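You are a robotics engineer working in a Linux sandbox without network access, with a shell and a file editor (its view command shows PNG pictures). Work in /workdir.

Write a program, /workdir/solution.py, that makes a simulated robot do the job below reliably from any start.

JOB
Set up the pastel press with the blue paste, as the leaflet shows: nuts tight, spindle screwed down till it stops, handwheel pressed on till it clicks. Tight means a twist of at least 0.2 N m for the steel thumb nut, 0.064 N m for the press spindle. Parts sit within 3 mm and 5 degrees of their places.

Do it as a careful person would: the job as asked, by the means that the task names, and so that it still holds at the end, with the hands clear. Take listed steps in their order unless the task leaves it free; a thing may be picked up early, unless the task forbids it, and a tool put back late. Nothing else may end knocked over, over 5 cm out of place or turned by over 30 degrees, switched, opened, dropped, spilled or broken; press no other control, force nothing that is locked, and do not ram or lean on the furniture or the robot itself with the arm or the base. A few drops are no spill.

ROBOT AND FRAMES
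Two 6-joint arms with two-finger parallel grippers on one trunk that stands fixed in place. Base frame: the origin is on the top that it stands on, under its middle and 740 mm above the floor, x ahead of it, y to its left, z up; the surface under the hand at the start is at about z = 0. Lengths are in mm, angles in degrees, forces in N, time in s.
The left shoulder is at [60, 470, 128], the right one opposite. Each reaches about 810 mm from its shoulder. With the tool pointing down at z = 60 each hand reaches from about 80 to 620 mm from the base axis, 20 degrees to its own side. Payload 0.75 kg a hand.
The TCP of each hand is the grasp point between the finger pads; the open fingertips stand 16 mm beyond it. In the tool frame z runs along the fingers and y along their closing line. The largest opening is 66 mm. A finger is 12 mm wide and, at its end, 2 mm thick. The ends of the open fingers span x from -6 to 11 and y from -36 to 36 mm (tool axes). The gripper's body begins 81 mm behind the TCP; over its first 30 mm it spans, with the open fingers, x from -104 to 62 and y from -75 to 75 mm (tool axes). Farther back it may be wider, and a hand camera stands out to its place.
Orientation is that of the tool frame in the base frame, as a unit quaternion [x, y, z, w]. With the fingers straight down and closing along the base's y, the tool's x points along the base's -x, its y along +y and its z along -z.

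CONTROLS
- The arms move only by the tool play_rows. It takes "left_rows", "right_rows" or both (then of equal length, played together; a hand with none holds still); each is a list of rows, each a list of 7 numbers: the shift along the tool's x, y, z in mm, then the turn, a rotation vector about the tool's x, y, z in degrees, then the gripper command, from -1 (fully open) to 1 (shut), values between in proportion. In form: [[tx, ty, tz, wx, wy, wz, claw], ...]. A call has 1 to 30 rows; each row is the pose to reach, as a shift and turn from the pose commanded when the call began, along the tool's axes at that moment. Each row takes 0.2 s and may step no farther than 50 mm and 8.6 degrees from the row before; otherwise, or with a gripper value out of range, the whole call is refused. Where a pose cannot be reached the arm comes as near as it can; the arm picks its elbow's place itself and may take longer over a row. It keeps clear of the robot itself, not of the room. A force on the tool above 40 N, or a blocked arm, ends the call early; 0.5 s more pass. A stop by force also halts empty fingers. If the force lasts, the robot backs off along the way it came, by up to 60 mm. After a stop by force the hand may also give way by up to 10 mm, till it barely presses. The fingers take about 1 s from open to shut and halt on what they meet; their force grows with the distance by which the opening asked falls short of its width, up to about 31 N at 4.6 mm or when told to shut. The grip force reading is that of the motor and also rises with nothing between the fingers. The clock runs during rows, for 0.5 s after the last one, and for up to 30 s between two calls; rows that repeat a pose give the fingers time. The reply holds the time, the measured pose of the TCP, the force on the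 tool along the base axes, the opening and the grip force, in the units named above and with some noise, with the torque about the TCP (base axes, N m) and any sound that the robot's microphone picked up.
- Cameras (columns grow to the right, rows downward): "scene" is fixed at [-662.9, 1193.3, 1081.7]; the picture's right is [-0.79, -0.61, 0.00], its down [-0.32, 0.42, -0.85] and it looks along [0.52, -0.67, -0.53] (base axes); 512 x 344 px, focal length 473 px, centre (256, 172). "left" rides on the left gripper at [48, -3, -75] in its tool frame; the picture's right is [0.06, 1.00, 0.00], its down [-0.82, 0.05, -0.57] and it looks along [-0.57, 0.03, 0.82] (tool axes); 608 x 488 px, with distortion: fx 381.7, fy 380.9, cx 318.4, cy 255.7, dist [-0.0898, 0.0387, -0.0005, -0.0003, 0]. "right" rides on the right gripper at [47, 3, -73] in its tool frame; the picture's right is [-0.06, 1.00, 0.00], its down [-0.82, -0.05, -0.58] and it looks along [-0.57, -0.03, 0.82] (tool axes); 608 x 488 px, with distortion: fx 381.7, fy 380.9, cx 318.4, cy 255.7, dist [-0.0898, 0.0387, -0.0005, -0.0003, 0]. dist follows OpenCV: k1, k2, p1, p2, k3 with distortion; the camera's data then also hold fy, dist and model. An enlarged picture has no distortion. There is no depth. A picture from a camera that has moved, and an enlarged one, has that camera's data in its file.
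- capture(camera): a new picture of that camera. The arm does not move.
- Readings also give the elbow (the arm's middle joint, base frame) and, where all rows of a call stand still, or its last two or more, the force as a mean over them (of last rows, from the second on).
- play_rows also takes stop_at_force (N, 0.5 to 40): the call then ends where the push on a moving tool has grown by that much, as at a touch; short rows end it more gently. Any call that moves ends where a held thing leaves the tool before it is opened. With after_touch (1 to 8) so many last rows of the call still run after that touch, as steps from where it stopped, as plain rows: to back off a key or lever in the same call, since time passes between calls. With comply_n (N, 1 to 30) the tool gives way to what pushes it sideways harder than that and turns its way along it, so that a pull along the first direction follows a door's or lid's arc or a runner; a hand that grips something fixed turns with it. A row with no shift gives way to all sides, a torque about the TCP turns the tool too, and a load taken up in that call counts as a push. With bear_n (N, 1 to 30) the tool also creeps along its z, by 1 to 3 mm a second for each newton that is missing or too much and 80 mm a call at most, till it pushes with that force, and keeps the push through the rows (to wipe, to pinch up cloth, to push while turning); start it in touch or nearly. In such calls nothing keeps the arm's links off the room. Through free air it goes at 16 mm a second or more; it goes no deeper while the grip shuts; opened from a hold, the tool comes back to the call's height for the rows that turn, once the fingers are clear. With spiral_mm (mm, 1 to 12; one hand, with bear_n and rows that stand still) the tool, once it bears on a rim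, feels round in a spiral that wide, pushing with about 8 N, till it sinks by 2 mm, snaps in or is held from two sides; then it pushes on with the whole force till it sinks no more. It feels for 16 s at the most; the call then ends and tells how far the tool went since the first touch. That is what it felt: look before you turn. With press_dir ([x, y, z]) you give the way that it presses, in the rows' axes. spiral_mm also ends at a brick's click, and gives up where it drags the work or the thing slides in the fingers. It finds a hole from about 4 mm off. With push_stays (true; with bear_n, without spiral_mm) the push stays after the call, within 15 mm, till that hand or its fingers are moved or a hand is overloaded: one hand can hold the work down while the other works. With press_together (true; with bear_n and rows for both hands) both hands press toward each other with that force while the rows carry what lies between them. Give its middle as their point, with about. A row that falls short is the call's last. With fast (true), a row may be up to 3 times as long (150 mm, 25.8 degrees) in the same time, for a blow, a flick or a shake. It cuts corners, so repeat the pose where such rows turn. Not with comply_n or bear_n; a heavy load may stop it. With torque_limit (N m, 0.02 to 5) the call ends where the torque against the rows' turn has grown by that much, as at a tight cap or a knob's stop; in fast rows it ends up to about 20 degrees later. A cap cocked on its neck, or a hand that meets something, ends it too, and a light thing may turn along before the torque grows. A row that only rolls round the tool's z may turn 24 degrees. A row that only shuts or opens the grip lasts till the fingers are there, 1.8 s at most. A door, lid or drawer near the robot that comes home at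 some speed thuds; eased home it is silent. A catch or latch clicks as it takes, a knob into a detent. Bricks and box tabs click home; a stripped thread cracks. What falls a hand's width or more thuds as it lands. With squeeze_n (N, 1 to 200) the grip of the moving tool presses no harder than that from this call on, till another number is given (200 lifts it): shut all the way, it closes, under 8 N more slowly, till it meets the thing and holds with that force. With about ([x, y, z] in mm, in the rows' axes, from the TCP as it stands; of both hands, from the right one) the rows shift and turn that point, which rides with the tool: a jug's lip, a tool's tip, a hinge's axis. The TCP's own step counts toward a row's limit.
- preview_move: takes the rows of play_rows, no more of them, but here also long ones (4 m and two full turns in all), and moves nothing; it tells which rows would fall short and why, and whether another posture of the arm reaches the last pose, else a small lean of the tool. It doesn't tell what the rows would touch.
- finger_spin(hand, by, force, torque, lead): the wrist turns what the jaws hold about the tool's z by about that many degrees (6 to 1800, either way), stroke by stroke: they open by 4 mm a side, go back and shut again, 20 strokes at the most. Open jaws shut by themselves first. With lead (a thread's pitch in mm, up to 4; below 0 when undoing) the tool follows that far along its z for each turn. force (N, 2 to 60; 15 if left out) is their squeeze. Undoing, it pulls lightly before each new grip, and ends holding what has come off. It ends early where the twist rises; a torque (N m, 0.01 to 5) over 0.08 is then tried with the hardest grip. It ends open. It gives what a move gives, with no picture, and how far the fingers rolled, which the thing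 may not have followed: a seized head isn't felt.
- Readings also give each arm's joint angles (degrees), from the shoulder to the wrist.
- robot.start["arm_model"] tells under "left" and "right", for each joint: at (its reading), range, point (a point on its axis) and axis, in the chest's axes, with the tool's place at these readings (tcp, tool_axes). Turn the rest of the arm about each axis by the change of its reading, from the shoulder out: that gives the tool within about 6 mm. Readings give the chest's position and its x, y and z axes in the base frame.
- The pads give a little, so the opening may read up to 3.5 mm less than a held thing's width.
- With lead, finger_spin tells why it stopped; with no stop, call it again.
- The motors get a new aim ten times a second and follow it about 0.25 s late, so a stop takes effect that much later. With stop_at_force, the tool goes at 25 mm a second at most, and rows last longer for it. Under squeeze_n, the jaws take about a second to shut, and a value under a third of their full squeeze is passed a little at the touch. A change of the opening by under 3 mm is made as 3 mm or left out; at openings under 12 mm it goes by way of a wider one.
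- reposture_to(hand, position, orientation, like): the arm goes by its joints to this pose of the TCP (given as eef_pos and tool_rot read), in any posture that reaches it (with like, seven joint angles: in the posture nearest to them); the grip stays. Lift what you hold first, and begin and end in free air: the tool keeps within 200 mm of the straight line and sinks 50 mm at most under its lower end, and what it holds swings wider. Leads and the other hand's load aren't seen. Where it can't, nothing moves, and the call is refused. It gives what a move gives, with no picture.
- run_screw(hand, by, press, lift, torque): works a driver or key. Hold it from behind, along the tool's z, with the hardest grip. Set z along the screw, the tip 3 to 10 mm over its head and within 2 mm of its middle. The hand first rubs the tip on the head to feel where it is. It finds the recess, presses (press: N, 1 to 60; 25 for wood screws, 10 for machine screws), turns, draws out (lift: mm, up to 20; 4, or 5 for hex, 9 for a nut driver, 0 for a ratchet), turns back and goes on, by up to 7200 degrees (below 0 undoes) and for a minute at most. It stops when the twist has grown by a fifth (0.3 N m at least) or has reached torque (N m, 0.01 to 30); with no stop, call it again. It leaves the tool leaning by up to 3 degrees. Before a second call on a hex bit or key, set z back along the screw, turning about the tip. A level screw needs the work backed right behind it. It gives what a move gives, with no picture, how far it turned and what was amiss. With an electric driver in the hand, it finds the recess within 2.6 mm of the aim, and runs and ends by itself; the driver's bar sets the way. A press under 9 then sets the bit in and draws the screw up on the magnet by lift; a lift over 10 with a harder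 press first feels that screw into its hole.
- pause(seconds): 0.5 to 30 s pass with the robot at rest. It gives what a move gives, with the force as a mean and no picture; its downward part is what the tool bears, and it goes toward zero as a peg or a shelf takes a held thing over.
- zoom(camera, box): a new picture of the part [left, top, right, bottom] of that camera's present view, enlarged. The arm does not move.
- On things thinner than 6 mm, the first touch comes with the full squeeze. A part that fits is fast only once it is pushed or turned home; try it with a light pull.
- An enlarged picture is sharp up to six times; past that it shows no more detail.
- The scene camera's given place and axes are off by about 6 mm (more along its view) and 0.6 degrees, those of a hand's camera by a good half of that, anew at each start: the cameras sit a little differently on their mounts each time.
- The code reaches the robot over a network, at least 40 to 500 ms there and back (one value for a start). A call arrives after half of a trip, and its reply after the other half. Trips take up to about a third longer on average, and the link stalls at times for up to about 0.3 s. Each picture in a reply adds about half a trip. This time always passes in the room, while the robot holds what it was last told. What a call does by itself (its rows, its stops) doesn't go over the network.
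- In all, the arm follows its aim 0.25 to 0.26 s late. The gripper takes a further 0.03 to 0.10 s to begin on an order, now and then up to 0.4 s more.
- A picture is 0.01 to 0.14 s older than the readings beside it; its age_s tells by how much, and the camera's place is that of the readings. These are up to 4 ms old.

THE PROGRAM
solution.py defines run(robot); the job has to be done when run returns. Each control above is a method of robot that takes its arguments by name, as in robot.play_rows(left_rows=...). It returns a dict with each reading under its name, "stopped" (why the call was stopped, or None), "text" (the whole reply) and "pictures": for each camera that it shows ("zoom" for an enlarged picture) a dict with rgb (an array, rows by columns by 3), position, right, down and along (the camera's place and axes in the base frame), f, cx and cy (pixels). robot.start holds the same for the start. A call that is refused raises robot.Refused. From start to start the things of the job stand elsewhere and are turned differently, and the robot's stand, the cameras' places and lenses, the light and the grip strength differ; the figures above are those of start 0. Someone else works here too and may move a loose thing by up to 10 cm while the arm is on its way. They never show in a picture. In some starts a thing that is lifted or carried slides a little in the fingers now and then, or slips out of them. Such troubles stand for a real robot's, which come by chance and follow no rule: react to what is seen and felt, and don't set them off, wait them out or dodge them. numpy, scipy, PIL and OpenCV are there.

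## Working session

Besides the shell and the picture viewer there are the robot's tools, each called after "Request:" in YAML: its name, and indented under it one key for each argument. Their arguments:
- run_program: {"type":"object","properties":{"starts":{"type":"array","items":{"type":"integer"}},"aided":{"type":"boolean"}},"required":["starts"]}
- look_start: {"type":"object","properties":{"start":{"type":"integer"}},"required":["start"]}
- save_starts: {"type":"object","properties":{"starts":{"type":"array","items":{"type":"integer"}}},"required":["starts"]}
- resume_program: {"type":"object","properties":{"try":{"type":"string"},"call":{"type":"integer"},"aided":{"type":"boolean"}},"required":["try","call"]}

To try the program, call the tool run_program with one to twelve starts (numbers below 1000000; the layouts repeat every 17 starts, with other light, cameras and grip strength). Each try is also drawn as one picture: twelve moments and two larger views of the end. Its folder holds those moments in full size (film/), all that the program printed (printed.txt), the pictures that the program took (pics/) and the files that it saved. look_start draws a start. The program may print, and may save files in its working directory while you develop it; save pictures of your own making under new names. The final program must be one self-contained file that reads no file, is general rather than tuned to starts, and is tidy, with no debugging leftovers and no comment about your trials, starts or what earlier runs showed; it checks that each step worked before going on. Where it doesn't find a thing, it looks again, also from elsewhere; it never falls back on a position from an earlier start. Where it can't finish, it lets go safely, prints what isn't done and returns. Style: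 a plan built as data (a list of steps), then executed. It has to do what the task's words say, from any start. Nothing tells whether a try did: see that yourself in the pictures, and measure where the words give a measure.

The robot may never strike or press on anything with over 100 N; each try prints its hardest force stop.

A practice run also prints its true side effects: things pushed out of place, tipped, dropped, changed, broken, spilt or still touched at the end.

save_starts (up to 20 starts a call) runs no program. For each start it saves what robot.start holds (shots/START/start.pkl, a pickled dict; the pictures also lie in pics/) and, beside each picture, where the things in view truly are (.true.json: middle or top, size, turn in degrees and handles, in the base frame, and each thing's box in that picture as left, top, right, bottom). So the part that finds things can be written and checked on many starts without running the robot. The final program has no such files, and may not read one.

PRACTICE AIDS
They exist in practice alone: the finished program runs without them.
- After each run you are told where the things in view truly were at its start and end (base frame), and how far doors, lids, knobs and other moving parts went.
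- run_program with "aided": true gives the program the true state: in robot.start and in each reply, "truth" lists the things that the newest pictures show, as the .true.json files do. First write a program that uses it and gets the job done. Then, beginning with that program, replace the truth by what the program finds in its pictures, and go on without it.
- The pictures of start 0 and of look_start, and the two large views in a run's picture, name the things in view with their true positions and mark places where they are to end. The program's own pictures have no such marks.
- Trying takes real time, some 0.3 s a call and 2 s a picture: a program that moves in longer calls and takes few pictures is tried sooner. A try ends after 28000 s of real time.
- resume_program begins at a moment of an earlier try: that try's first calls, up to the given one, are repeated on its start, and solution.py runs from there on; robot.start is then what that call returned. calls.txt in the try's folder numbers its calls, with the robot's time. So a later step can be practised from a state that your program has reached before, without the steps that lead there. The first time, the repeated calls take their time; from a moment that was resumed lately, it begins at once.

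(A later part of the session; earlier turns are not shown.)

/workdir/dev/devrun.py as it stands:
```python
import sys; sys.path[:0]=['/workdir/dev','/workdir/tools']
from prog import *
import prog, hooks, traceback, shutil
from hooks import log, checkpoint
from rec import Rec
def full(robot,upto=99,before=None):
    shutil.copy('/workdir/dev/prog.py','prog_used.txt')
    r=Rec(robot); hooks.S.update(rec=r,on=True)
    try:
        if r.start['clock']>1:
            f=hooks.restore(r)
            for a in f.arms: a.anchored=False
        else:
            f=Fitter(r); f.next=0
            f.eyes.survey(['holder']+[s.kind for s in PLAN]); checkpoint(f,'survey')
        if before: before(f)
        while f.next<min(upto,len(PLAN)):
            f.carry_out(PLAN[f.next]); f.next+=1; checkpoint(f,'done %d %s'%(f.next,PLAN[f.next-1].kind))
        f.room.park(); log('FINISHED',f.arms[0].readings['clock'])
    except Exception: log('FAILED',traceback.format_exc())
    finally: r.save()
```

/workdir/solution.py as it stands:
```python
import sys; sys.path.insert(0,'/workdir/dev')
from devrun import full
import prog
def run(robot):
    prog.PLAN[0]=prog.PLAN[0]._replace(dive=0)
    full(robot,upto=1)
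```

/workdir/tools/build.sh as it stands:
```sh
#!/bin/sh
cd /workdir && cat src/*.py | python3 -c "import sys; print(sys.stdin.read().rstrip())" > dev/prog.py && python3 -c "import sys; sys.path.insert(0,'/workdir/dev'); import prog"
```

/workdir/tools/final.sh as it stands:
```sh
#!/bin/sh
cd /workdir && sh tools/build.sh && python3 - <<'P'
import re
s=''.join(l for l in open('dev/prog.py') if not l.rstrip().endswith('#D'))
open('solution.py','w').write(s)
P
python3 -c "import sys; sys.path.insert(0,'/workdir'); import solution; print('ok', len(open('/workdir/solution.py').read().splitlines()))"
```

Request:
run_program:
  starts: [48,58,65,75]
  aided: true

```text
start 48: the program ran to its end; ended at 285 s after 140 calls; force stops 0; side effects: none; picture: runs/040_start48/film.png
truly, at the start (base frame, mm): catch tray middle [293.0, 88.0, 8.0], turned 80.0 degrees; brass die middle [183.0, 30.0, 16.0], turned 151.0 degrees; steel barrel middle [402.0, 318.0, 35.0], turned -8.0 degrees; blue paste slug middle [421.0, 167.0, 23.0], turned -92.0 degrees; white piston middle [288.0, 233.0, 16.0], turned -126.0 degrees; red yoke middle [546.0, -136.0, 11.0], turned 115.0 degrees; steel thumb nut middle [444.0, -284.0, 8.0], turned 178.0 degrees; press spindle middle [184.0, -102.0, 37.0], turned -157.0 degrees; black handwheel middle [433.0, -421.0, 9.0], turned -143.0 degrees; press leaflet middle [596.0, 322.0, 133.0], turned -89.0 degrees
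truly, at the end (base frame, mm): catch tray middle [335.0, -99.0, 16.0], turned 90.0 degrees; steel barrel middle [402.0, 318.0, 35.0], turned -8.0 degrees; blue paste slug middle [421.0, 167.0, 23.0], turned -92.0 degrees; white piston middle [288.0, 233.0, 16.0], turned -126.0 degrees; red yoke middle [546.0, -136.0, 11.0], turned 115.0 degrees; steel thumb nut middle [587.0, -328.0, 8.0], turned 39.0 degrees; steel thumb nut middle [444.0, -284.0, 8.0], turned 178.0 degrees; press spindle middle [100.0, -89.0, 37.0], turned -139.0 degrees; black handwheel middle [433.0, -421.0, 9.0], turned -143.0 degrees; press leaflet middle [596.0, 322.0, 133.0], turned -89.0 degrees

start 58: the program ran to its end; ended at 306 s after 129 calls; force stops 0; side effects: none; picture: runs/040_start58/film.png
truly, at the start (base frame, mm): catch tray middle [202.0, -9.0, 8.0], turned -105.0 degrees; brass die middle [404.0, -70.0, 16.0], turned -30.0 degrees; steel barrel middle [315.0, 85.0, 35.0], turned 138.0 degrees; blue paste slug middle [199.0, 174.0, 23.0], turned 64.0 degrees; white piston middle [372.0, 248.0, 16.0], turned 111.0 degrees; red yoke middle [300.0, -455.0, 11.0], turned -164.0 degrees; steel thumb nut middle [38.0, -322.0, 8.0], turned -171.0 degrees; steel thumb nut middle [107.0, -182.0, 8.0], turned 165.0 degrees; press spindle middle [357.0, -326.0, 37.0], turned -11.0 degrees; black handwheel middle [287.0, -312.0, 9.0], turned 64.0 degrees; press leaflet middle [540.0, 202.0, 133.0], turned -86.0 degrees
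truly, at the end (base frame, mm): catch tray middle [235.0, -149.0, 16.0], turned 91.0 degrees; steel barrel middle [315.0, 85.0, 35.0], turned 138.0 degrees; blue paste slug middle [199.0, 174.0, 23.0], turned 64.0 degrees; white piston middle [372.0, 248.0, 16.0], turned 111.0 degrees; red yoke middle [300.0, -455.0, 11.0], turned -164.0 degrees; steel thumb nut middle [38.0, -322.0, 8.0], turned -171.0 degrees; steel thumb nut middle [51.0, -171.0, 8.0], turned 157.0 degrees; press spindle middle [357.0, -326.0, 37.0], turned -11.0 degrees; black handwheel middle [287.0, -312.0, 9.0], turned 64.0 degrees; yellow paste tub middle [600.0, -530.0, 40.0], turned -81.0 degrees; press leaflet middle [540.0, 202.0, 133.0], turned -86.0 degrees; green paste tub middle [588.0, -645.0, 40.0], turned -95.0 degrees
While trying to slide the catch tray under the bridge: the nut is not where it was.

start 65: the program ran to its end; ended at 341 s after 156 calls; force stops 0; side effects: none; picture: runs/040_start65/film.png
truly, at the start (base frame, mm): catch tray middle [293.0, 88.0, 8.0], turned 80.0 degrees; brass die middle [183.0, 30.0, 16.0], turned 151.0 degrees; steel barrel middle [402.0, 318.0, 35.0], turned -8.0 degrees; blue paste slug middle [421.0, 167.0, 23.0], turned -92.0 degrees; white piston middle [288.0, 233.0, 16.0], turned -126.0 degrees; red yoke middle [546.0, -136.0, 11.0], turned 115.0 degrees; steel thumb nut middle [587.0, -328.0, 8.0], turned 39.0 degrees; steel thumb nut middle [444.0, -284.0, 8.0], turned 178.0 degrees; press spindle middle [184.0, -102.0, 37.0], turned -157.0 degrees; black handwheel middle [433.0, -421.0, 9.0], turned -143.0 degrees; press leaflet middle [596.0, 322.0, 133.0], turned -89.0 degrees
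truly, at the end (base frame, mm): catch tray middle [335.0, -99.0, 16.0], turned 89.0 degrees; brass die middle [183.0, 30.0, 16.0], turned 151.0 degrees; blue paste slug middle [421.0, 167.0, 23.0], turned -92.0 degrees; white piston middle [288.0, 233.0, 16.0], turned -126.0 degrees; red yoke middle [546.0, -136.0, 11.0], turned 115.0 degrees; steel thumb nut middle [587.0, -328.0, 8.0], turned 39.0 degrees; steel thumb nut middle [444.0, -284.0, 8.0], turned 178.0 degrees; press spindle middle [102.0, -88.0, 37.0], turned -160.0 degrees; black handwheel middle [433.0, -421.0, 9.0], turned -143.0 degrees; press leaflet middle [596.0, 322.0, 133.0], turned -89.0 degrees
While trying to slide the catch tray under the bridge: the spindle has left the fingers.

start 75: the program ran to its end; ended at 265 s after 132 calls; force stops 0; side effects: none; picture: runs/040_start75/film.png
truly, at the start (base frame, mm): catch tray middle [202.0, -9.0, 8.0], turned -105.0 degrees; brass die middle [404.0, -70.0, 16.0], turned -30.0 degrees; steel barrel middle [315.0, 85.0, 35.0], turned 138.0 degrees; blue paste slug middle [199.0, 174.0, 23.0], turned 64.0 degrees; white piston middle [372.0, 248.0, 16.0], turned 111.0 degrees; red yoke middle [300.0, -455.0, 11.0], turned -164.0 degrees; steel thumb nut middle [38.0, -322.0, 8.0], turned -171.0 degrees; steel thumb nut middle [107.0, -182.0, 8.0], turned 165.0 degrees; press spindle middle [357.0, -326.0, 37.0], turned -11.0 degrees; black handwheel middle [287.0, -312.0, 9.0], turned 64.0 degrees; press leaflet middle [540.0, 202.0, 133.0], turned -86.0 degrees; yellow paste tub middle [600.0, -530.0, 40.0], turned -81.0 degrees
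truly, at the end (base frame, mm): catch tray middle [235.0, -149.0, 16.0], turned -90.0 degrees; brass die middle [404.0, -70.0, 16.0], turned -30.0 degrees; steel barrel middle [315.0, 85.0, 35.0], turned 138.0 degrees; blue paste slug middle [199.0, 174.0, 23.0], turned 64.0 degrees; white piston middle [372.0, 248.0, 16.0], turned 111.0 degrees; red yoke middle [300.0, -455.0, 11.0], turned -164.0 degrees; steel thumb nut middle [38.0, -322.0, 8.0], turned -171.0 degrees; steel thumb nut middle [103.0, -268.0, 8.0], turned 156.0 degrees; press spindle middle [357.0, -326.0, 37.0], turned -11.0 degrees; black handwheel middle [287.0, -312.0, 9.0], turned 64.0 degrees; yellow paste tub middle [600.0, -530.0, 40.0], turned -81.0 degrees; press leaflet middle [540.0, 202.0, 133.0], turned -86.0 degrees
```

```bash
cd /workdir && sh tools/final.sh && cp solution.py tmp/solution_v3.py && rm -rf tmp/src_v3 && cp -r src tmp/src_v3 && grep -n "log(\|show(\|checkpoint\|#D\|open(" solution.py; df -h /workdir | tail -1
```

```text
ok 2101
655:    logs = np.log(rgb + 4)
1453:            worth = 60 * norm(sides[1:] - sides[0], axis=1).min(initial=0.9) + 25 * np.log(self.shown(view, thing) + 5)
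/dev/vda        252G  8.8G   73G  11% /
```

Request:
run_program:
  starts: [100,101,102,103,104,105,106,107,108,109,110,111]

```text
start 100: the program ran to its end; ended at 1768 s after 708 calls; force stops 0; side effects: none; picture: runs/041_start100/film.png
truly, at the start (base frame, mm): catch tray middle [231.0, 272.0, 8.0], turned -133.0 degrees; brass die middle [37.0, 135.0, 16.0], turned -142.0 degrees; steel barrel middle [384.0, -100.0, 35.0], turned -129.0 degrees; blue paste slug middle [248.0, 372.0, 23.0], turned 174.0 degrees; white piston middle [277.0, 167.0, 16.0], turned 177.0 degrees; red yoke middle [290.0, -278.0, 11.0], turned 74.0 degrees; steel thumb nut middle [147.0, 118.0, 8.0], turned 71.0 degrees; steel thumb nut middle [105.0, -346.0, 8.0], turned 80.0 degrees; press spindle middle [488.0, -285.0, 37.0], turned 105.0 degrees; black handwheel middle [389.0, -233.0, 9.0], turned -45.0 degrees; press leaflet middle [513.0, 405.0, 133.0], turned -85.0 degrees
truly, at the end (base frame, mm): catch tray middle [235.0, -1.0, 16.0], turned -90.0 degrees; brass die middle [260.0, -1.0, 54.0], turned 94.0 degrees; steel barrel middle [260.0, -1.0, 93.0], turned -117.0 degrees; white piston middle [259.0, -1.0, 132.0], turned -100.0 degrees; red yoke middle [260.0, -1.0, 167.0], turned 90.0 degrees; steel thumb nut middle [260.0, -58.0, 177.0], turned 4.0 degrees; steel thumb nut middle [260.0, 58.0, 177.0], turned -80.0 degrees; press spindle middle [260.0, -1.0, 186.0], turned 143.0 degrees; black handwheel middle [260.0, -1.0, 219.0], turned -10.0 degrees; press leaflet middle [513.0, 405.0, 133.0], turned -85.0 degrees; green paste tub middle [588.0, -495.0, 40.0], turned -95.0 degrees; yellow paste tub middle [600.0,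 -380.0, 40.0], turned -81.0 degrees; purple paste tub middle [600.0, -610.0, 40.0], turned -109.0 degrees
While trying to slide the catch tray under the bridge: the tray has left the fingers.
While trying to slide the catch tray under the bridge: the tray is out of reach.
While trying to slide the catch tray under the bridge: the tray has swung in the fingers.
While trying to slide the catch tray under the bridge: the tray has swung in the fingers.
While trying to slide the catch tray under the bridge: the tray has swung in the fingers.
Done: slide the catch tray under the bridge.
While trying to set the die in the bridge: the die has left the fingers.
Done: set the die in the bridge.
Done: set the barrel on the die.
Done: put the blue paste in the barrel.
Done: set the piston on the paste.
Done: set the yoke on the posts.
Done: tighten the right thumb nut.
Done: tighten the left thumb nut.
Done: screw the spindle down till it stops.
Done: press the handwheel on till it clicks.

start 101: the program ran to its end; ended at 1254 s after 602 calls; force stops 0; side effects: none; picture: runs/041_start101/film.png
truly, at the start (base frame, mm): catch tray middle [110.0, 149.0, 8.0], turned 108.0 degrees; brass die middle [196.0, 389.0, 16.0], turned 56.0 degrees; steel barrel middle [481.0, -12.0, 35.0], turned -40.0 degrees; blue paste slug middle [286.0, 271.0, 23.0], turned -12.0 degrees; white piston middle [390.0, 334.0, 16.0], turned 162.0 degrees; red yoke middle [110.0, -117.0, 11.0], turned -1.0 degrees; steel thumb nut middle [310.0, -193.0, 8.0], turned -117.0 degrees; steel thumb nut middle [479.0, -179.0, 8.0], turned -75.0 degrees; press spindle middle [496.0, -132.0, 37.0], turned 174.0 degrees; black handwheel middle [93.0, -335.0, 9.0], turned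 -125.0 degrees; press leaflet middle [529.0, 359.0, 133.0], turned -90.0 degrees
truly, at the end (base frame, mm): catch tray middle [285.0, -51.0, 16.0], turned -90.0 degrees; brass die middle [309.0, -50.0, 54.0], turned -99.0 degrees; steel barrel middle [309.0, -49.0, 93.0], turned -111.0 degrees; white piston middle [310.0, -49.0, 132.0], turned 18.0 degrees; red yoke middle [310.0, -51.0, 167.0], turned 90.0 degrees; steel thumb nut middle [310.0, 8.0, 177.0], turned -160.0 degrees; steel thumb nut middle [310.0, -108.0, 177.0], turned -104.0 degrees; press spindle middle [310.0, -51.0, 186.0], turned 176.0 degrees; black handwheel middle [310.0, -51.0, 219.0], turned 92.0 degrees; press leaflet middle [529.0, 359.0, 133.0], turned -90.0 degrees
Done: slide the catch tray under the bridge.
Done: set the die in the bridge.
Done: set the barrel on the die.
Done: put the blue paste in the barrel.
Done: set the piston on the paste.
Done: set the yoke on the posts.
Done: tighten the right thumb nut.
Done: tighten the left thumb nut.
Done: screw the spindle down till it stops.
Done: press the handwheel on till it clicks.

start 102: the program ran to its end; ended at 1205 s after 557 calls; force stops 0; side effects: none; picture: runs/041_start102/film.png
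truly, at the start (base frame, mm): catch tray middle [187.0, 314.0, 8.0], turned 79.0 degrees; brass die middle [184.0, 103.0, 16.0], turned -112.0 degrees; steel barrel middle [279.0, 412.0, 35.0], turned 102.0 degrees; blue paste slug middle [280.0, 66.0, 23.0], turned 157.0 degrees; white piston middle [341.0, -91.0, 16.0], turned 156.0 degrees; red yoke middle [230.0, -421.0, 11.0], turned -2.0 degrees; steel thumb nut middle [258.0, -247.0, 8.0], turned -92.0 degrees; steel thumb nut middle [454.0, -312.0, 8.0], turned 108.0 degrees; press spindle middle [30.0, -256.0, 37.0], turned 87.0 degrees; black handwheel middle [274.0, -543.0, 9.0], turned -156.0 degrees; press leaflet middle [509.0, 95.0, 133.0], turned -96.0 degrees
truly, at the end (base frame, mm): catch tray middle [235.0, -99.0, 16.0], turned -90.0 degrees; brass die middle [261.0, -100.0, 54.0], turned -160.0 degrees; steel barrel middle [261.0, -100.0, 93.0], turned -127.0 degrees; blue paste slug middle [262.0, -100.0, 93.0], turned 146.0 degrees; white piston middle [262.0, -99.0, 132.0], turned 48.0 degrees; red yoke middle [261.0, -99.0, 167.0], turned -90.0 degrees; steel thumb nut middle [260.0, -42.0, 177.0], turned -140.0 degrees; steel thumb nut middle [260.0, -158.0, 177.0], turned 103.0 degrees; black handwheel middle [261.0, -99.0, 219.0], turned -108.0 degrees; yellow paste tub middle [600.0, -480.0, 40.0], turned -81.0 degrees; green paste tub middle [588.0, -595.0, 40.0], turned -95.0 degrees
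Done: slide the catch tray under the bridge.
Done: set the die in the bridge.
Done: set the barrel on the die.
Done: put the blue paste in the barrel.
Done: set the piston on the paste.
While trying to set the yoke on the posts: the yoke has swung in the fingers.
Done: set the yoke on the posts.
Done: tighten the right thumb nut.
While trying to tighten the left thumb nut: the nut is not where it was.
Done: tighten the left thumb nut.
Done: screw the spindle down till it stops.
Done: press the handwheel on till it clicks.

start 103: the program ran to its end; ended at 1623 s after 709 calls; force stops 0; side effects: none; picture: runs/041_start103/film.png
truly, at the start (base frame, mm): catch tray middle [370.0, 274.0, 8.0], turned -6.0 degrees; brass die middle [349.0, 76.0, 16.0], turned 42.0 degrees; steel barrel middle [223.0, 390.0, 35.0], turned 155.0 degrees; blue paste slug middle [261.0, 197.0, 23.0], turned 21.0 degrees; white piston middle [125.0, 202.0, 16.0], turned -70.0 degrees; red yoke middle [166.0, -222.0, 11.0], turned 14.0 degrees; steel thumb nut middle [373.0, -314.0, 8.0], turned 42.0 degrees; press spindle middle [414.0, -99.0, 37.0], turned -129.0 degrees; black handwheel middle [415.0, -184.0, 9.0], turned -95.0 degrees; press leaflet middle [611.0, 231.0, 133.0], turned -92.0 degrees; green paste tub middle [638.0, -545.0, 40.0], turned -95.0 degrees
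truly, at the end (base frame, mm): catch tray middle [284.0, -51.0, 16.0], turned -88.0 degrees; brass die middle [309.0, -49.0, 54.0], turned 171.0 degrees; steel barrel middle [309.0, -49.0, 93.0], turned -85.0 degrees; white piston middle [308.0, -49.0, 132.0], turned 37.0 degrees; red yoke middle [311.0, -51.0, 167.0], turned 90.0 degrees; steel thumb nut middle [310.0, -108.0, 177.0], turned 33.0 degrees; steel thumb nut middle [310.0, 8.0, 177.0], turned 19.0 degrees; press spindle middle [311.0, -51.0, 186.0], turned 123.0 degrees; black handwheel middle [311.0, -51.0, 219.0], turned -84.0 degrees
Done: slide the catch tray under the bridge.
Done: set the die in the bridge.
Done: set the barrel on the die.
Done: put the blue paste in the barrel.
Done: set the piston on the paste.
Done: set the yoke on the posts.
Done: tighten the right thumb nut.
Done: tighten the left thumb nut.
Done: screw the spindle down till it stops.
Done: press the handwheel on till it clicks.

start 104: the program ran to its end; ended at 1167 s after 559 calls; force stops 0; side effects: none; picture: runs/041_start104/film.png
truly, at the start (base frame, mm): catch tray middle [360.0, 322.0, 8.0], turned -30.0 degrees; brass die middle [466.0, 108.0, 16.0], turned -26.0 degrees; steel barrel middle [227.0, 0.0, 35.0], turned -22.0 degrees; blue paste slug middle [452.0, -136.0, 23.0], turned -88.0 degrees; white piston middle [361.0, 123.0, 16.0], turned 162.0 degrees; red yoke middle [246.0, -367.0, 11.0], turned 146.0 degrees; steel thumb nut middle [276.0, -233.0, 8.0], turned -107.0 degrees; steel thumb nut middle [482.0, -278.0, 8.0], turned -170.0 degrees; press spindle middle [329.0, -241.0, 37.0], turned 157.0 degrees; black handwheel middle [62.0, -180.0, 9.0], turned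 124.0 degrees; press leaflet middle [627.0, 181.0, 133.0], turned -86.0 degrees
truly, at the end (base frame, mm): catch tray middle [335.0, -99.0, 16.0], turned 90.0 degrees; brass die middle [361.0, -100.0, 54.0], turned -50.0 degrees; steel barrel middle [361.0, -101.0, 93.0], turned -34.0 degrees; blue paste slug middle [361.0, -102.0, 93.0], turned -52.0 degrees; white piston middle [361.0, -101.0, 132.0], turned 101.0 degrees; red yoke middle [360.0, -101.0, 167.0], turned -90.0 degrees; steel thumb nut middle [360.0, -42.0, 177.0], turned -88.0 degrees; steel thumb nut middle [360.0, -158.0, 177.0], turned -165.0 degrees; press spindle middle [360.0, -101.0, 186.0], turned -95.0 degrees; black handwheel middle [360.0, -101.0, 219.0], turned 72.0 degrees
Done: slide the catch tray under the bridge.
Done: set the die in the bridge.
Done: set the barrel on the die.
Done: put the blue paste in the barrel.
Done: set the piston on the paste.
Done: set the yoke on the posts.
Done: tighten the right thumb nut.
Done: tighten the left thumb nut.
Done: screw the spindle down till it stops.
Done: press the handwheel on till it clicks.

start 105: the program ran to its end; ended at 1197 s after 563 calls; force stops 0; side effects: none; picture: runs/041_start105/film.png
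truly, at the start (base frame, mm): catch tray middle [137.0, 252.0, 8.0], turned -53.0 degrees; brass die middle [189.0, 129.0, 16.0], turned 46.0 degrees; steel barrel middle [287.0, 160.0, 35.0], turned -122.0 degrees; blue paste slug middle [409.0, 13.0, 23.0], turned 131.0 degrees; white piston middle [403.0, 175.0, 16.0], turned 123.0 degrees; red yoke middle [546.0, -236.0, 11.0], turned 61.0 degrees; steel thumb nut middle [422.0, -103.0, 8.0], turned 39.0 degrees; steel thumb nut middle [351.0, -339.0, 8.0], turned 120.0 degrees; press spindle middle [240.0, -235.0, 37.0], turned 68.0 degrees; black handwheel middle [171.0, -293.0, 9.0], turned 6.0 degrees; press leaflet middle [604.0, 204.0, 133.0], turned -93.0 degrees
truly, at the end (base frame, mm): catch tray middle [285.0, -51.0, 16.0], turned 90.0 degrees; brass die middle [310.0, -49.0, 54.0], turned 46.0 degrees; steel barrel middle [310.0, -50.0, 93.0], turned 29.0 degrees; white piston middle [310.0, -50.0, 132.0], turned 74.0 degrees; red yoke middle [310.0, -51.0, 167.0], turned 90.0 degrees; steel thumb nut middle [310.0, 8.0, 177.0], turned -117.0 degrees; steel thumb nut middle [310.0, -108.0, 177.0], turned 77.0 degrees; black handwheel middle [310.0, -51.0, 219.0], turned -109.0 degrees
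Done: slide the catch tray under the bridge.
Done: set the die in the bridge.
Done: set the barrel on the die.
Done: put the blue paste in the barrel.
Done: set the piston on the paste.
Done: set the yoke on the posts.
While trying to tighten the right thumb nut: the nut has left the fingers.
Done: tighten the right thumb nut.
Done: tighten the left thumb nut.
Done: screw the spindle down till it stops.
Done: press the handwheel on till it clicks.

start 106: the program ran to its end; ended at 1353 s after 638 calls; force stops 0; side effects: none; picture: runs/041_start106/film.png
truly, at the start (base frame, mm): catch tray middle [240.0, 166.0, 8.0], turned -18.0 degrees; brass die middle [236.0, 337.0, 16.0], turned -177.0 degrees; steel barrel middle [141.0, 143.0, 35.0], turned -33.0 degrees; blue paste slug middle [379.0, 173.0, 23.0], turned 139.0 degrees; white piston middle [399.0, 51.0, 16.0], turned -165.0 degrees; red yoke middle [9.0, -234.0, 11.0], turned 54.0 degrees; steel thumb nut middle [407.0, -87.0, 8.0], turned -55.0 degrees; steel thumb nut middle [310.0, -423.0, 8.0], turned -100.0 degrees; press spindle middle [261.0, -235.0, 37.0], turned 139.0 degrees; black handwheel middle [159.0, -124.0, 9.0], turned 85.0 degrees; press leaflet middle [589.0, 295.0, 133.0], turned -94.0 degrees
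truly, at the end (base frame, mm): catch tray middle [285.0, -51.0, 16.0], turned -90.0 degrees; steel barrel middle [309.0, -50.0, 93.0], turned 137.0 degrees; white piston middle [308.0, -50.0, 132.0], turned -106.0 degrees; red yoke middle [310.0, -51.0, 167.0], turned 90.0 degrees; steel thumb nut middle [310.0, -108.0, 177.0], turned -36.0 degrees; steel thumb nut middle [310.0, 8.0, 177.0], turned -71.0 degrees; press spindle middle [310.0, -51.0, 186.0], turned 65.0 degrees; black handwheel middle [310.0, -51.0, 219.0], turned 74.0 degrees; press leaflet middle [589.0, 295.0, 133.0], turned -94.0 degrees
While trying to slide the catch tray under the bridge: the tray is not where it was.
While trying to slide the catch tray under the bridge: the tray is out of reach.
Done: slide the catch tray under the bridge.
Done: set the die in the bridge.
Done: set the barrel on the die.
Done: put the blue paste in the barrel.
Done: set the piston on the paste.
Done: set the yoke on the posts.
Done: tighten the right thumb nut.
Done: tighten the left thumb nut.
Done: screw the spindle down till it stops.
Done: press the handwheel on till it clicks.

start 107: the program ran to its end; ended at 1378 s after 667 calls; force stops 0; side effects: none; picture: runs/041_start107/film.png
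truly, at the start (base frame, mm): catch tray middle [210.0, 386.0, 8.0], turned -67.0 degrees; brass die middle [205.0, 285.0, 16.0], turned -6.0 degrees; steel barrel middle [468.0, -41.0, 35.0], turned 96.0 degrees; blue paste slug middle [442.0, 194.0, 23.0], turned -13.0 degrees; white piston middle [336.0, 170.0, 16.0], turned -69.0 degrees; red yoke middle [337.0, -279.0, 11.0], turned -146.0 degrees; steel thumb nut middle [425.0, 86.0, 8.0], turned -160.0 degrees; steel thumb nut middle [484.0, -101.0, 8.0], turned -179.0 degrees; press spindle middle [212.0, -230.0, 37.0], turned -154.0 degrees; black handwheel middle [175.0, -155.0, 9.0], turned -149.0 degrees; press leaflet middle [606.0, 293.0, 133.0], turned -92.0 degrees
truly, at the end (base frame, mm): catch tray middle [285.0, -1.0, 16.0], turned 90.0 degrees; steel barrel middle [310.0, -1.0, 93.0], turned 13.0 degrees; white piston middle [310.0, 0.0, 132.0], turned -81.0 degrees; red yoke middle [310.0, 0.0, 167.0], turned 90.0 degrees; steel thumb nut middle [310.0, 58.0, 177.0], turned 164.0 degrees; steel thumb nut middle [310.0, -58.0, 177.0], turned 161.0 degrees; black handwheel middle [310.0, 0.0, 219.0], turned -127.0 degrees; press leaflet middle [606.0, 293.0, 133.0], turned -92.0 degrees
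Done: slide the catch tray under the bridge.
Done: set the die in the bridge.
While trying to set the barrel on the die: the barrel is not where it was.
Done: set the barrel on the die.
Done: put the blue paste in the barrel.
Done: set the piston on the paste.
Done: set the yoke on the posts.
Done: tighten the right thumb nut.
Done: tighten the left thumb nut.
Done: screw the spindle down till it stops.
Done: press the handwheel on till it clicks.

start 108: the program ran to its end; ended at 1241 s after 586 calls; force stops 0; side effects: none; picture: runs/041_start108/film.png
truly, at the start (base frame, mm): catch tray middle [286.0, 315.0, 8.0], turned -91.0 degrees; brass die middle [407.0, 307.0, 16.0], turned 55.0 degrees; steel barrel middle [472.0, 96.0, 35.0], turned -131.0 degrees; blue paste slug middle [149.0, 347.0, 23.0], turned -160.0 degrees; white piston middle [145.0, 149.0, 16.0], turned -119.0 degrees; red yoke middle [405.0, -270.0, 11.0], turned 133.0 degrees; steel thumb nut middle [119.0, -58.0, 8.0], turned 126.0 degrees; steel thumb nut middle [200.0, -10.0, 8.0], turned 153.0 degrees; press spindle middle [201.0, -259.0, 37.0], turned -146.0 degrees; black handwheel middle [198.0, -183.0, 9.0], turned -29.0 degrees
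truly, at the end (base frame, mm): catch tray middle [335.0, 99.0, 16.0], turned -89.0 degrees; brass die middle [359.0, 101.0, 54.0], turned 19.0 degrees; steel barrel middle [359.0, 101.0, 93.0], turned 73.0 degrees; white piston middle [358.0, 102.0, 132.0], turned -95.0 degrees; red yoke middle [360.0, 99.0, 167.0], turned -90.0 degrees; steel thumb nut middle [360.0, 158.0, 177.0], turned 145.0 degrees; steel thumb nut middle [360.0, 42.0, 177.0], turned -27.0 degrees; black handwheel middle [360.0, 99.0, 219.0], turned 7.0 degrees; press leaflet middle [625.0, 483.0, 133.0], turned -89.0 degrees
Done: slide the catch tray under the bridge.
Done: set the die in the bridge.
Done: set the barrel on the die.
Done: put the blue paste in the barrel.
Done: set the piston on the paste.
Done: set the yoke on the posts.
Done: tighten the right thumb nut.
Done: tighten the left thumb nut.
Done: screw the spindle down till it stops.
Done: press the handwheel on till it clicks.

start 109: the program ran to its end; ended at 1271 s after 583 calls; force stops 0; side effects: none; picture: runs/041_start109/film.png
truly, at the start (base frame, mm): catch tray middle [202.0, -9.0, 8.0], turned -105.0 degrees; brass die middle [404.0, -70.0, 16.0], turned -30.0 degrees; steel barrel middle [315.0, 85.0, 35.0], turned 138.0 degrees; blue paste slug middle [199.0, 174.0, 23.0], turned 64.0 degrees; white piston middle [372.0, 248.0, 16.0], turned 111.0 degrees; red yoke middle [300.0, -455.0, 11.0], turned -164.0 degrees; steel thumb nut middle [38.0, -322.0, 8.0], turned -171.0 degrees; steel thumb nut middle [107.0, -182.0, 8.0], turned 165.0 degrees; press spindle middle [357.0, -326.0, 37.0], turned -11.0 degrees; black handwheel middle [287.0, -312.0, 9.0], turned 64.0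 degrees; press leaflet middle [540.0, 202.0, 133.0], turned -86.0 degrees
truly, at the end (base frame, mm): catch tray middle [235.0, -149.0, 16.0], turned -90.0 degrees; steel barrel middle [260.0, -150.0, 93.0], turned 135.0 degrees; white piston middle [260.0, -149.0, 132.0], turned 52.0 degrees; red yoke middle [260.0, -151.0, 167.0], turned -89.0 degrees; steel thumb nut middle [260.0, -92.0, 177.0], turned -153.0 degrees; steel thumb nut middle [260.0, -208.0, 177.0], turned -16.0 degrees; press spindle middle [260.0, -151.0, 186.0], turned -39.0 degrees; black handwheel middle [260.0, -151.0, 219.0], turned 28.0 degrees; yellow paste tub middle [600.0, -530.0, 40.0], turned -81.0 degrees; press leaflet middle [540.0, 202.0, 133.0], turned -86.0 degrees
Done: slide the catch tray under the bridge.
Done: set the die in the bridge.
Done: set the barrel on the die.
Done: put the blue paste in the barrel.
Done: set the piston on the paste.
Done: set the yoke on the posts.
While trying to tighten the right thumb nut: the nut has left the fingers.
Done: tighten the right thumb nut.
Done: tighten the left thumb nut.
Done: screw the spindle down till it stops.
Done: press the handwheel on till it clicks.

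start 110: the program ran to its end; ended at 1127 s after 537 calls; force stops 0; side effects: none; picture: runs/041_start110/film.png
truly, at the start (base frame, mm): catch tray middle [293.0, 441.0, 8.0], turned -170.0 degrees; brass die middle [294.0, 319.0, 16.0], turned -7.0 degrees; steel barrel middle [247.0, 193.0, 35.0], turned 99.0 degrees; blue paste slug middle [389.0, 122.0, 23.0], turned -53.0 degrees; white piston middle [324.0, 248.0, 16.0], turned -158.0 degrees; red yoke middle [-10.0, -187.0, 11.0], turned 91.0 degrees; steel thumb nut middle [464.0, 1.0, 8.0], turned -111.0 degrees; steel thumb nut middle [81.0, -111.0, 8.0], turned -49.0 degrees; press spindle middle [127.0, -190.0, 37.0], turned -4.0 degrees; black handwheel middle [148.0, -278.0, 9.0], turned 140.0 degrees; press leaflet middle [527.0, 405.0, 133.0], turned -98.0 degrees; green paste tub middle [588.0, -445.0, 40.0], turned -95.0 degrees; purple paste tub middle [600.0, -560.0, 40.0], turned -109.0 degrees; yellow paste tub middle [600.0, -330.0, 40.0], turned -81.0 degrees
truly, at the end (base frame, mm): catch tray middle [235.0, 51.0, 16.0], turned 90.0 degrees; brass die middle [259.0, 50.0, 54.0], turned -32.0 degrees; steel barrel middle [259.0, 50.0, 93.0], turned 88.0 degrees; white piston middle [258.0, 50.0, 132.0], turned 177.0 degrees; red yoke middle [260.0, 49.0, 167.0], turned 90.0 degrees; steel thumb nut middle [260.0, 108.0, 177.0], turned -157.0 degrees; steel thumb nut middle [260.0, -8.0, 177.0], turned 161.0 degrees; press spindle middle [260.0, 49.0, 186.0], turned -4.0 degrees; black handwheel middle [260.0, 49.0, 219.0], turned -77.0 degrees; press leaflet middle [527.0, 405.0, 133.0], turned -98.0 degrees; green paste tub middle [588.0, -445.0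, 40.0], turned -95.0 degrees; purple paste tub middle [600.0, -560.0, 40.0], turned -109.0 degrees; yellow paste tub middle [600.0, -330.0, 40.0], turned -81.0 degrees
Done: slide the catch tray under the bridge.
Done: set the die in the bridge.
Done: set the barrel on the die.
Done: put the blue paste in the barrel.
Done: set the piston on the paste.
Done: set the yoke on the posts.
Done: tighten the right thumb nut.
Done: tighten the left thumb nut.
Done: screw the spindle down till it stops.
Done: press the handwheel on till it clicks.

start 111: the program ran to its end; ended at 1256 s after 606 calls; force stops 0; side effects: none; picture: runs/041_start111/film.png
truly, at the start (base frame, mm): catch tray middle [283.0, 227.0, 8.0], turned -70.0 degrees; brass die middle [174.0, 279.0, 16.0], turned 13.0 degrees; steel barrel middle [398.0, 30.0, 35.0], turned 149.0 degrees; blue paste slug middle [495.0, -7.0, 23.0], turned 101.0 degrees; white piston middle [219.0, 437.0, 16.0], turned 18.0 degrees; red yoke middle [272.0, -490.0, 11.0], turned -86.0 degrees; steel thumb nut middle [151.0, -340.0, 8.0], turned 53.0 degrees; press spindle middle [101.0, -221.0, 37.0], turned -98.0 degrees; black handwheel middle [399.0, -266.0, 9.0], turned 161.0 degrees; press leaflet middle [552.0, 368.0, 133.0], turned -105.0 degrees; green paste tub middle [638.0, -545.0, 40.0], turned -95.0 degrees
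truly, at the end (base frame, mm): catch tray middle [285.0, -51.0, 16.0], turned -90.0 degrees; brass die middle [309.0, -50.0, 54.0], turned -107.0 degrees; steel barrel middle [309.0, -49.0, 93.0], turned 89.0 degrees; white piston middle [308.0, -49.0, 132.0], turned 125.0 degrees; red yoke middle [310.0, -51.0, 167.0], turned 90.0 degrees; steel thumb nut middle [310.0, -108.0, 177.0], turned 149.0 degrees; steel thumb nut middle [310.0, 8.0, 177.0], turned 175.0 degrees; press spindle middle [310.0, -51.0, 186.0], turned -109.0 degrees; black handwheel middle [310.0, -51.0, 219.0], turned -163.0 degrees; press leaflet middle [552.0, 368.0, 133.0], turned -105.0 degrees
Done: slide the catch tray under the bridge.
Done: set the die in the bridge.
Done: set the barrel on the die.
Done: put the blue paste in the barrel.
Done: set the piston on the paste.
Done: set the yoke on the posts.
Done: tighten the right thumb nut.
Done: tighten the left thumb nut.
Done: screw the spindle down till it stops.
Done: press the handwheel on till it clicks.
```

View /workdir/runs/041_start100/film.png

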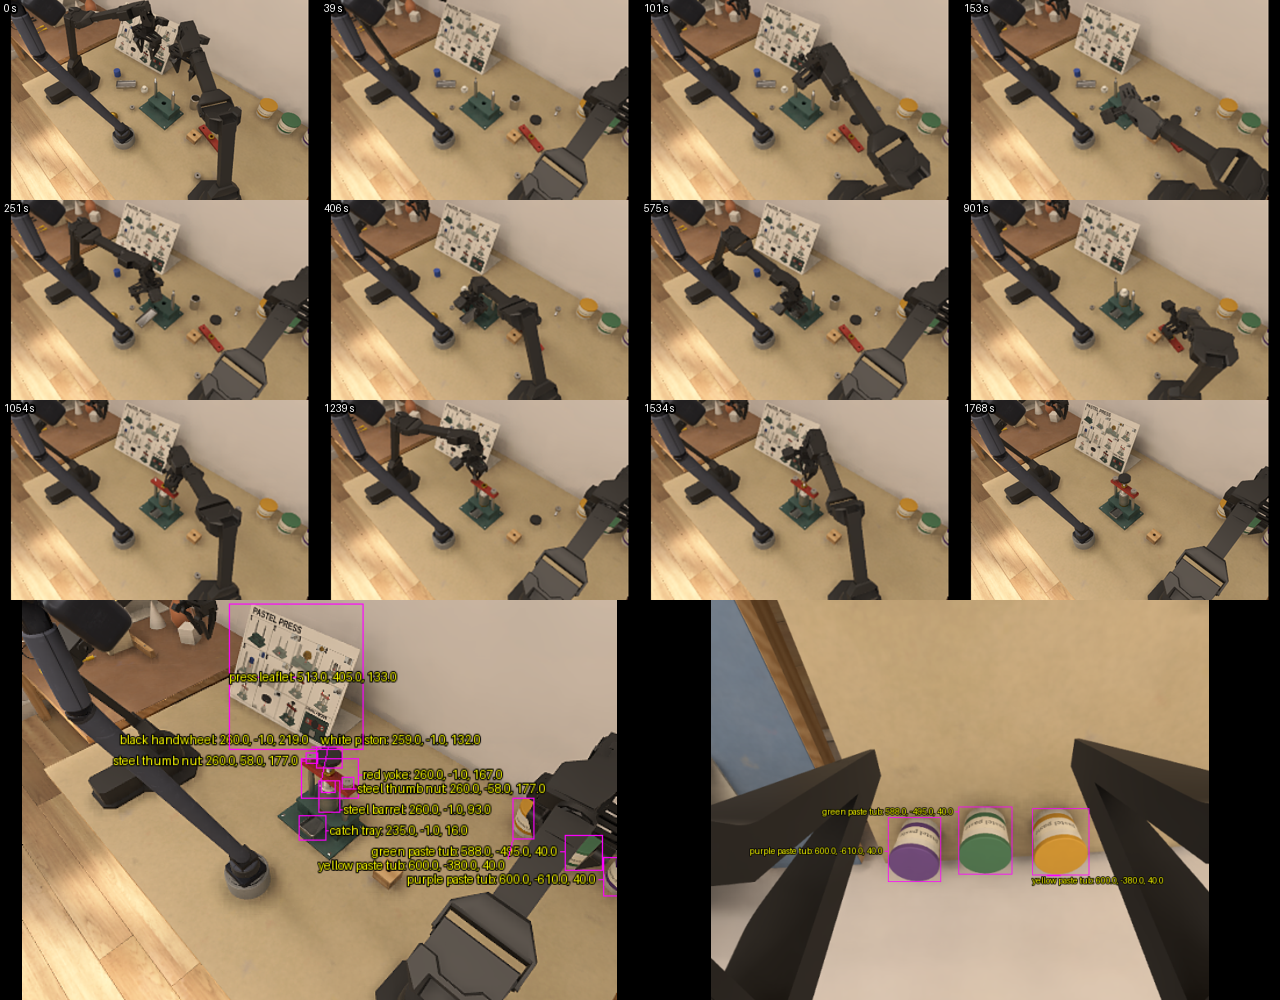

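```bash
cd /workdir; ls runs/041_start100 runs/041_start100/film; ls runs/041_start100/pics | wc -l; head -5 runs/041_start100/calls.txt | cut -c1-250; sed -n 60,260p runs/041_start100/calls.txt | cut -c1-110 | awk 'NR%1==0' | grep -v "^$" | head -30
```

```text
runs/041_start100:
calls.txt
film
film.png
pics
printed.txt
solution.py

runs/041_start100/film:
00_0s.png
01_39s.png
02_101s.png
03_153s.png
04_251s.png
05_406s.png
06_575s.png
07_901s.png
08_1054s.png
09_1239s.png
10_1534s.png
11_1768s.png
276
1 1.0 s reposture_to
2 6.3 s play_rows
3 7.4 s reposture_to
4 12.6 s play_rows
5 13.0 s capture
60 144.8 s capture
61 150.4 s play_rows
62 150.9 s capture
63 153.2 s play_rows
64 153.7 s capture
65 160.5 s play_rows
66 173.3 s play_rows
67 173.8 s capture
68 177.6 s play_rows
69 178.1 s capture
70 180.9 s play_rows
71 182.4 s play_rows
72 184.0 s play_rows
73 185.3 s play_rows
74 186.4 s play_rows
75 188.6 s play_rows
76 191.3 s play_rows
77 195.9 s play_rows
78 200.0 s play_rows
79 200.6 s capture
80 204.5 s play_rows
81 205.8 s play_rows
82 207.0 s reposture_to
83 209.2 s play_rows
84 212.9 s play_rows
85 213.3 s capture
86 219.5 s play_rows
87 219.9 s capture
88 223.8 s play_rows
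89 224.3 s capture
```

```bash
cd /workdir && cat tools/mont.py tools/pic.py; ls runs/041_start100/pics/*.png | sed -n 32,80p | tr '\n' ' '; rm -f tmp/a.png; python3 tools/mont.py tmp/a.png 6 0.45 $(ls runs/041_start100/pics/*.png | sed -n 34,69p)
```

```text
import sys, cv2, numpy as np
# usage: mont.py out cols scale files...
out,cols,sc=sys.argv[1],int(sys.argv[2]),float(sys.argv[3])
ims=[]
for f in sys.argv[4:]:
    rot=f.endswith(':r')
    if rot: f=f[:-2]
    im=cv2.imread(f)
    if rot: im=im[::-1,::-1].copy()
    im=cv2.resize(im,None,fx=sc,fy=sc,interpolation=cv2.INTER_AREA if sc<1 else cv2.INTER_CUBIC)
    cv2.putText(im,'/'.join(f.split('/')[-3:]).replace('pics/',''),(3,12),0,0.4,(0,0,255),1)
    ims.append(im)
h=max(i.shape[0] for i in ims); w=max(i.shape[1] for i in ims)
rows=(len(ims)+cols-1)//cols
M=np.zeros((rows*h,cols*w,3),np.uint8)
for k,i in enumerate(ims):
    M[k//cols*h:k//cols*h+i.shape[0],k%cols*w:k%cols*w+i.shape[1]]=i
cv2.imwrite(out,M)
import sys,glob
d=glob.glob('/workdir/runs/%s*'%sys.argv[1])[0]
caps=[int(l.split()[0]) for l in open(d+'/calls.txt') if l.split()[-1]=='capture']
files=sorted((f for f in glob.glob(d+'/pics/*.png') if '/000_' not in f),key=lambda f:int(f.split('/')[-1].split('_')[0]))
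for n in map(int,sys.argv[2:]): print(files[max(i for i,c in enumerate(caps) if c<=n)])
runs/041_start100/pics/081_right.png runs/041_start100/pics/084_right.png runs/041_start100/pics/088_left.png runs/041_start100/pics/090_left.png runs/041_start100/pics/102_left.png runs/041_start100/pics/109_left.png runs/041_start100/pics/112_left.png runs/041_start100/pics/114_left.png runs/041_start100/pics/116_left.png runs/041_start100/pics/120_left.png runs/041_start100/pics/122_left.png runs/041_start100/pics/125_left.png runs/041_start100/pics/127_left.png runs/041_start100/pics/131_right.png runs/041_start100/pics/133_right.png runs/041_start100/pics/143_right.png runs/041_start100/pics/148_right.png runs/041_start100/pics/151_right.png runs/041_start100/pics/157_right.png runs/041_start100/pics/162_right.png runs/041_start100/pics/165_right.png runs/041_start100/pics/170_right.png runs/041_start100/pics/175_right.png runs/041_start100/pics/180_right.png runs/041_start100/pics/183_right.png runs/041_start100/pics/188_right.png runs/041_start100/pics/192_right.png runs/041_start100/pics/207_left.png runs/041_start100/pics/209_left.png runs/041_start100/pics/220_left.png runs/041_start100/pics/225_left.png runs/041_start100/pics/232_left.png runs/041_start100/pics/235_left.png runs/041_start100/pics/237_left.png runs/041_start100/pics/254_left.png runs/041_start100/pics/256_left.png runs/041_start100/pics/258_left.png runs/041_start100/pics/270_left.png runs/041_start100/pics/272_left.png runs/041_start100/pics/274_left.png runs/041_start100/pics/276_left.png runs/041_start100/pics/280_left.png runs/041_start100/pics/282_left.png runs/041_start100/pics/293_left.png runs/041_start100/pics/297_left.png runs/041_start100/pics/304_left.png runs/041_start100/pics/307_right.png runs/041_start100/pics/310_right.png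 runs/041_start100/pics/319_right.png 
```

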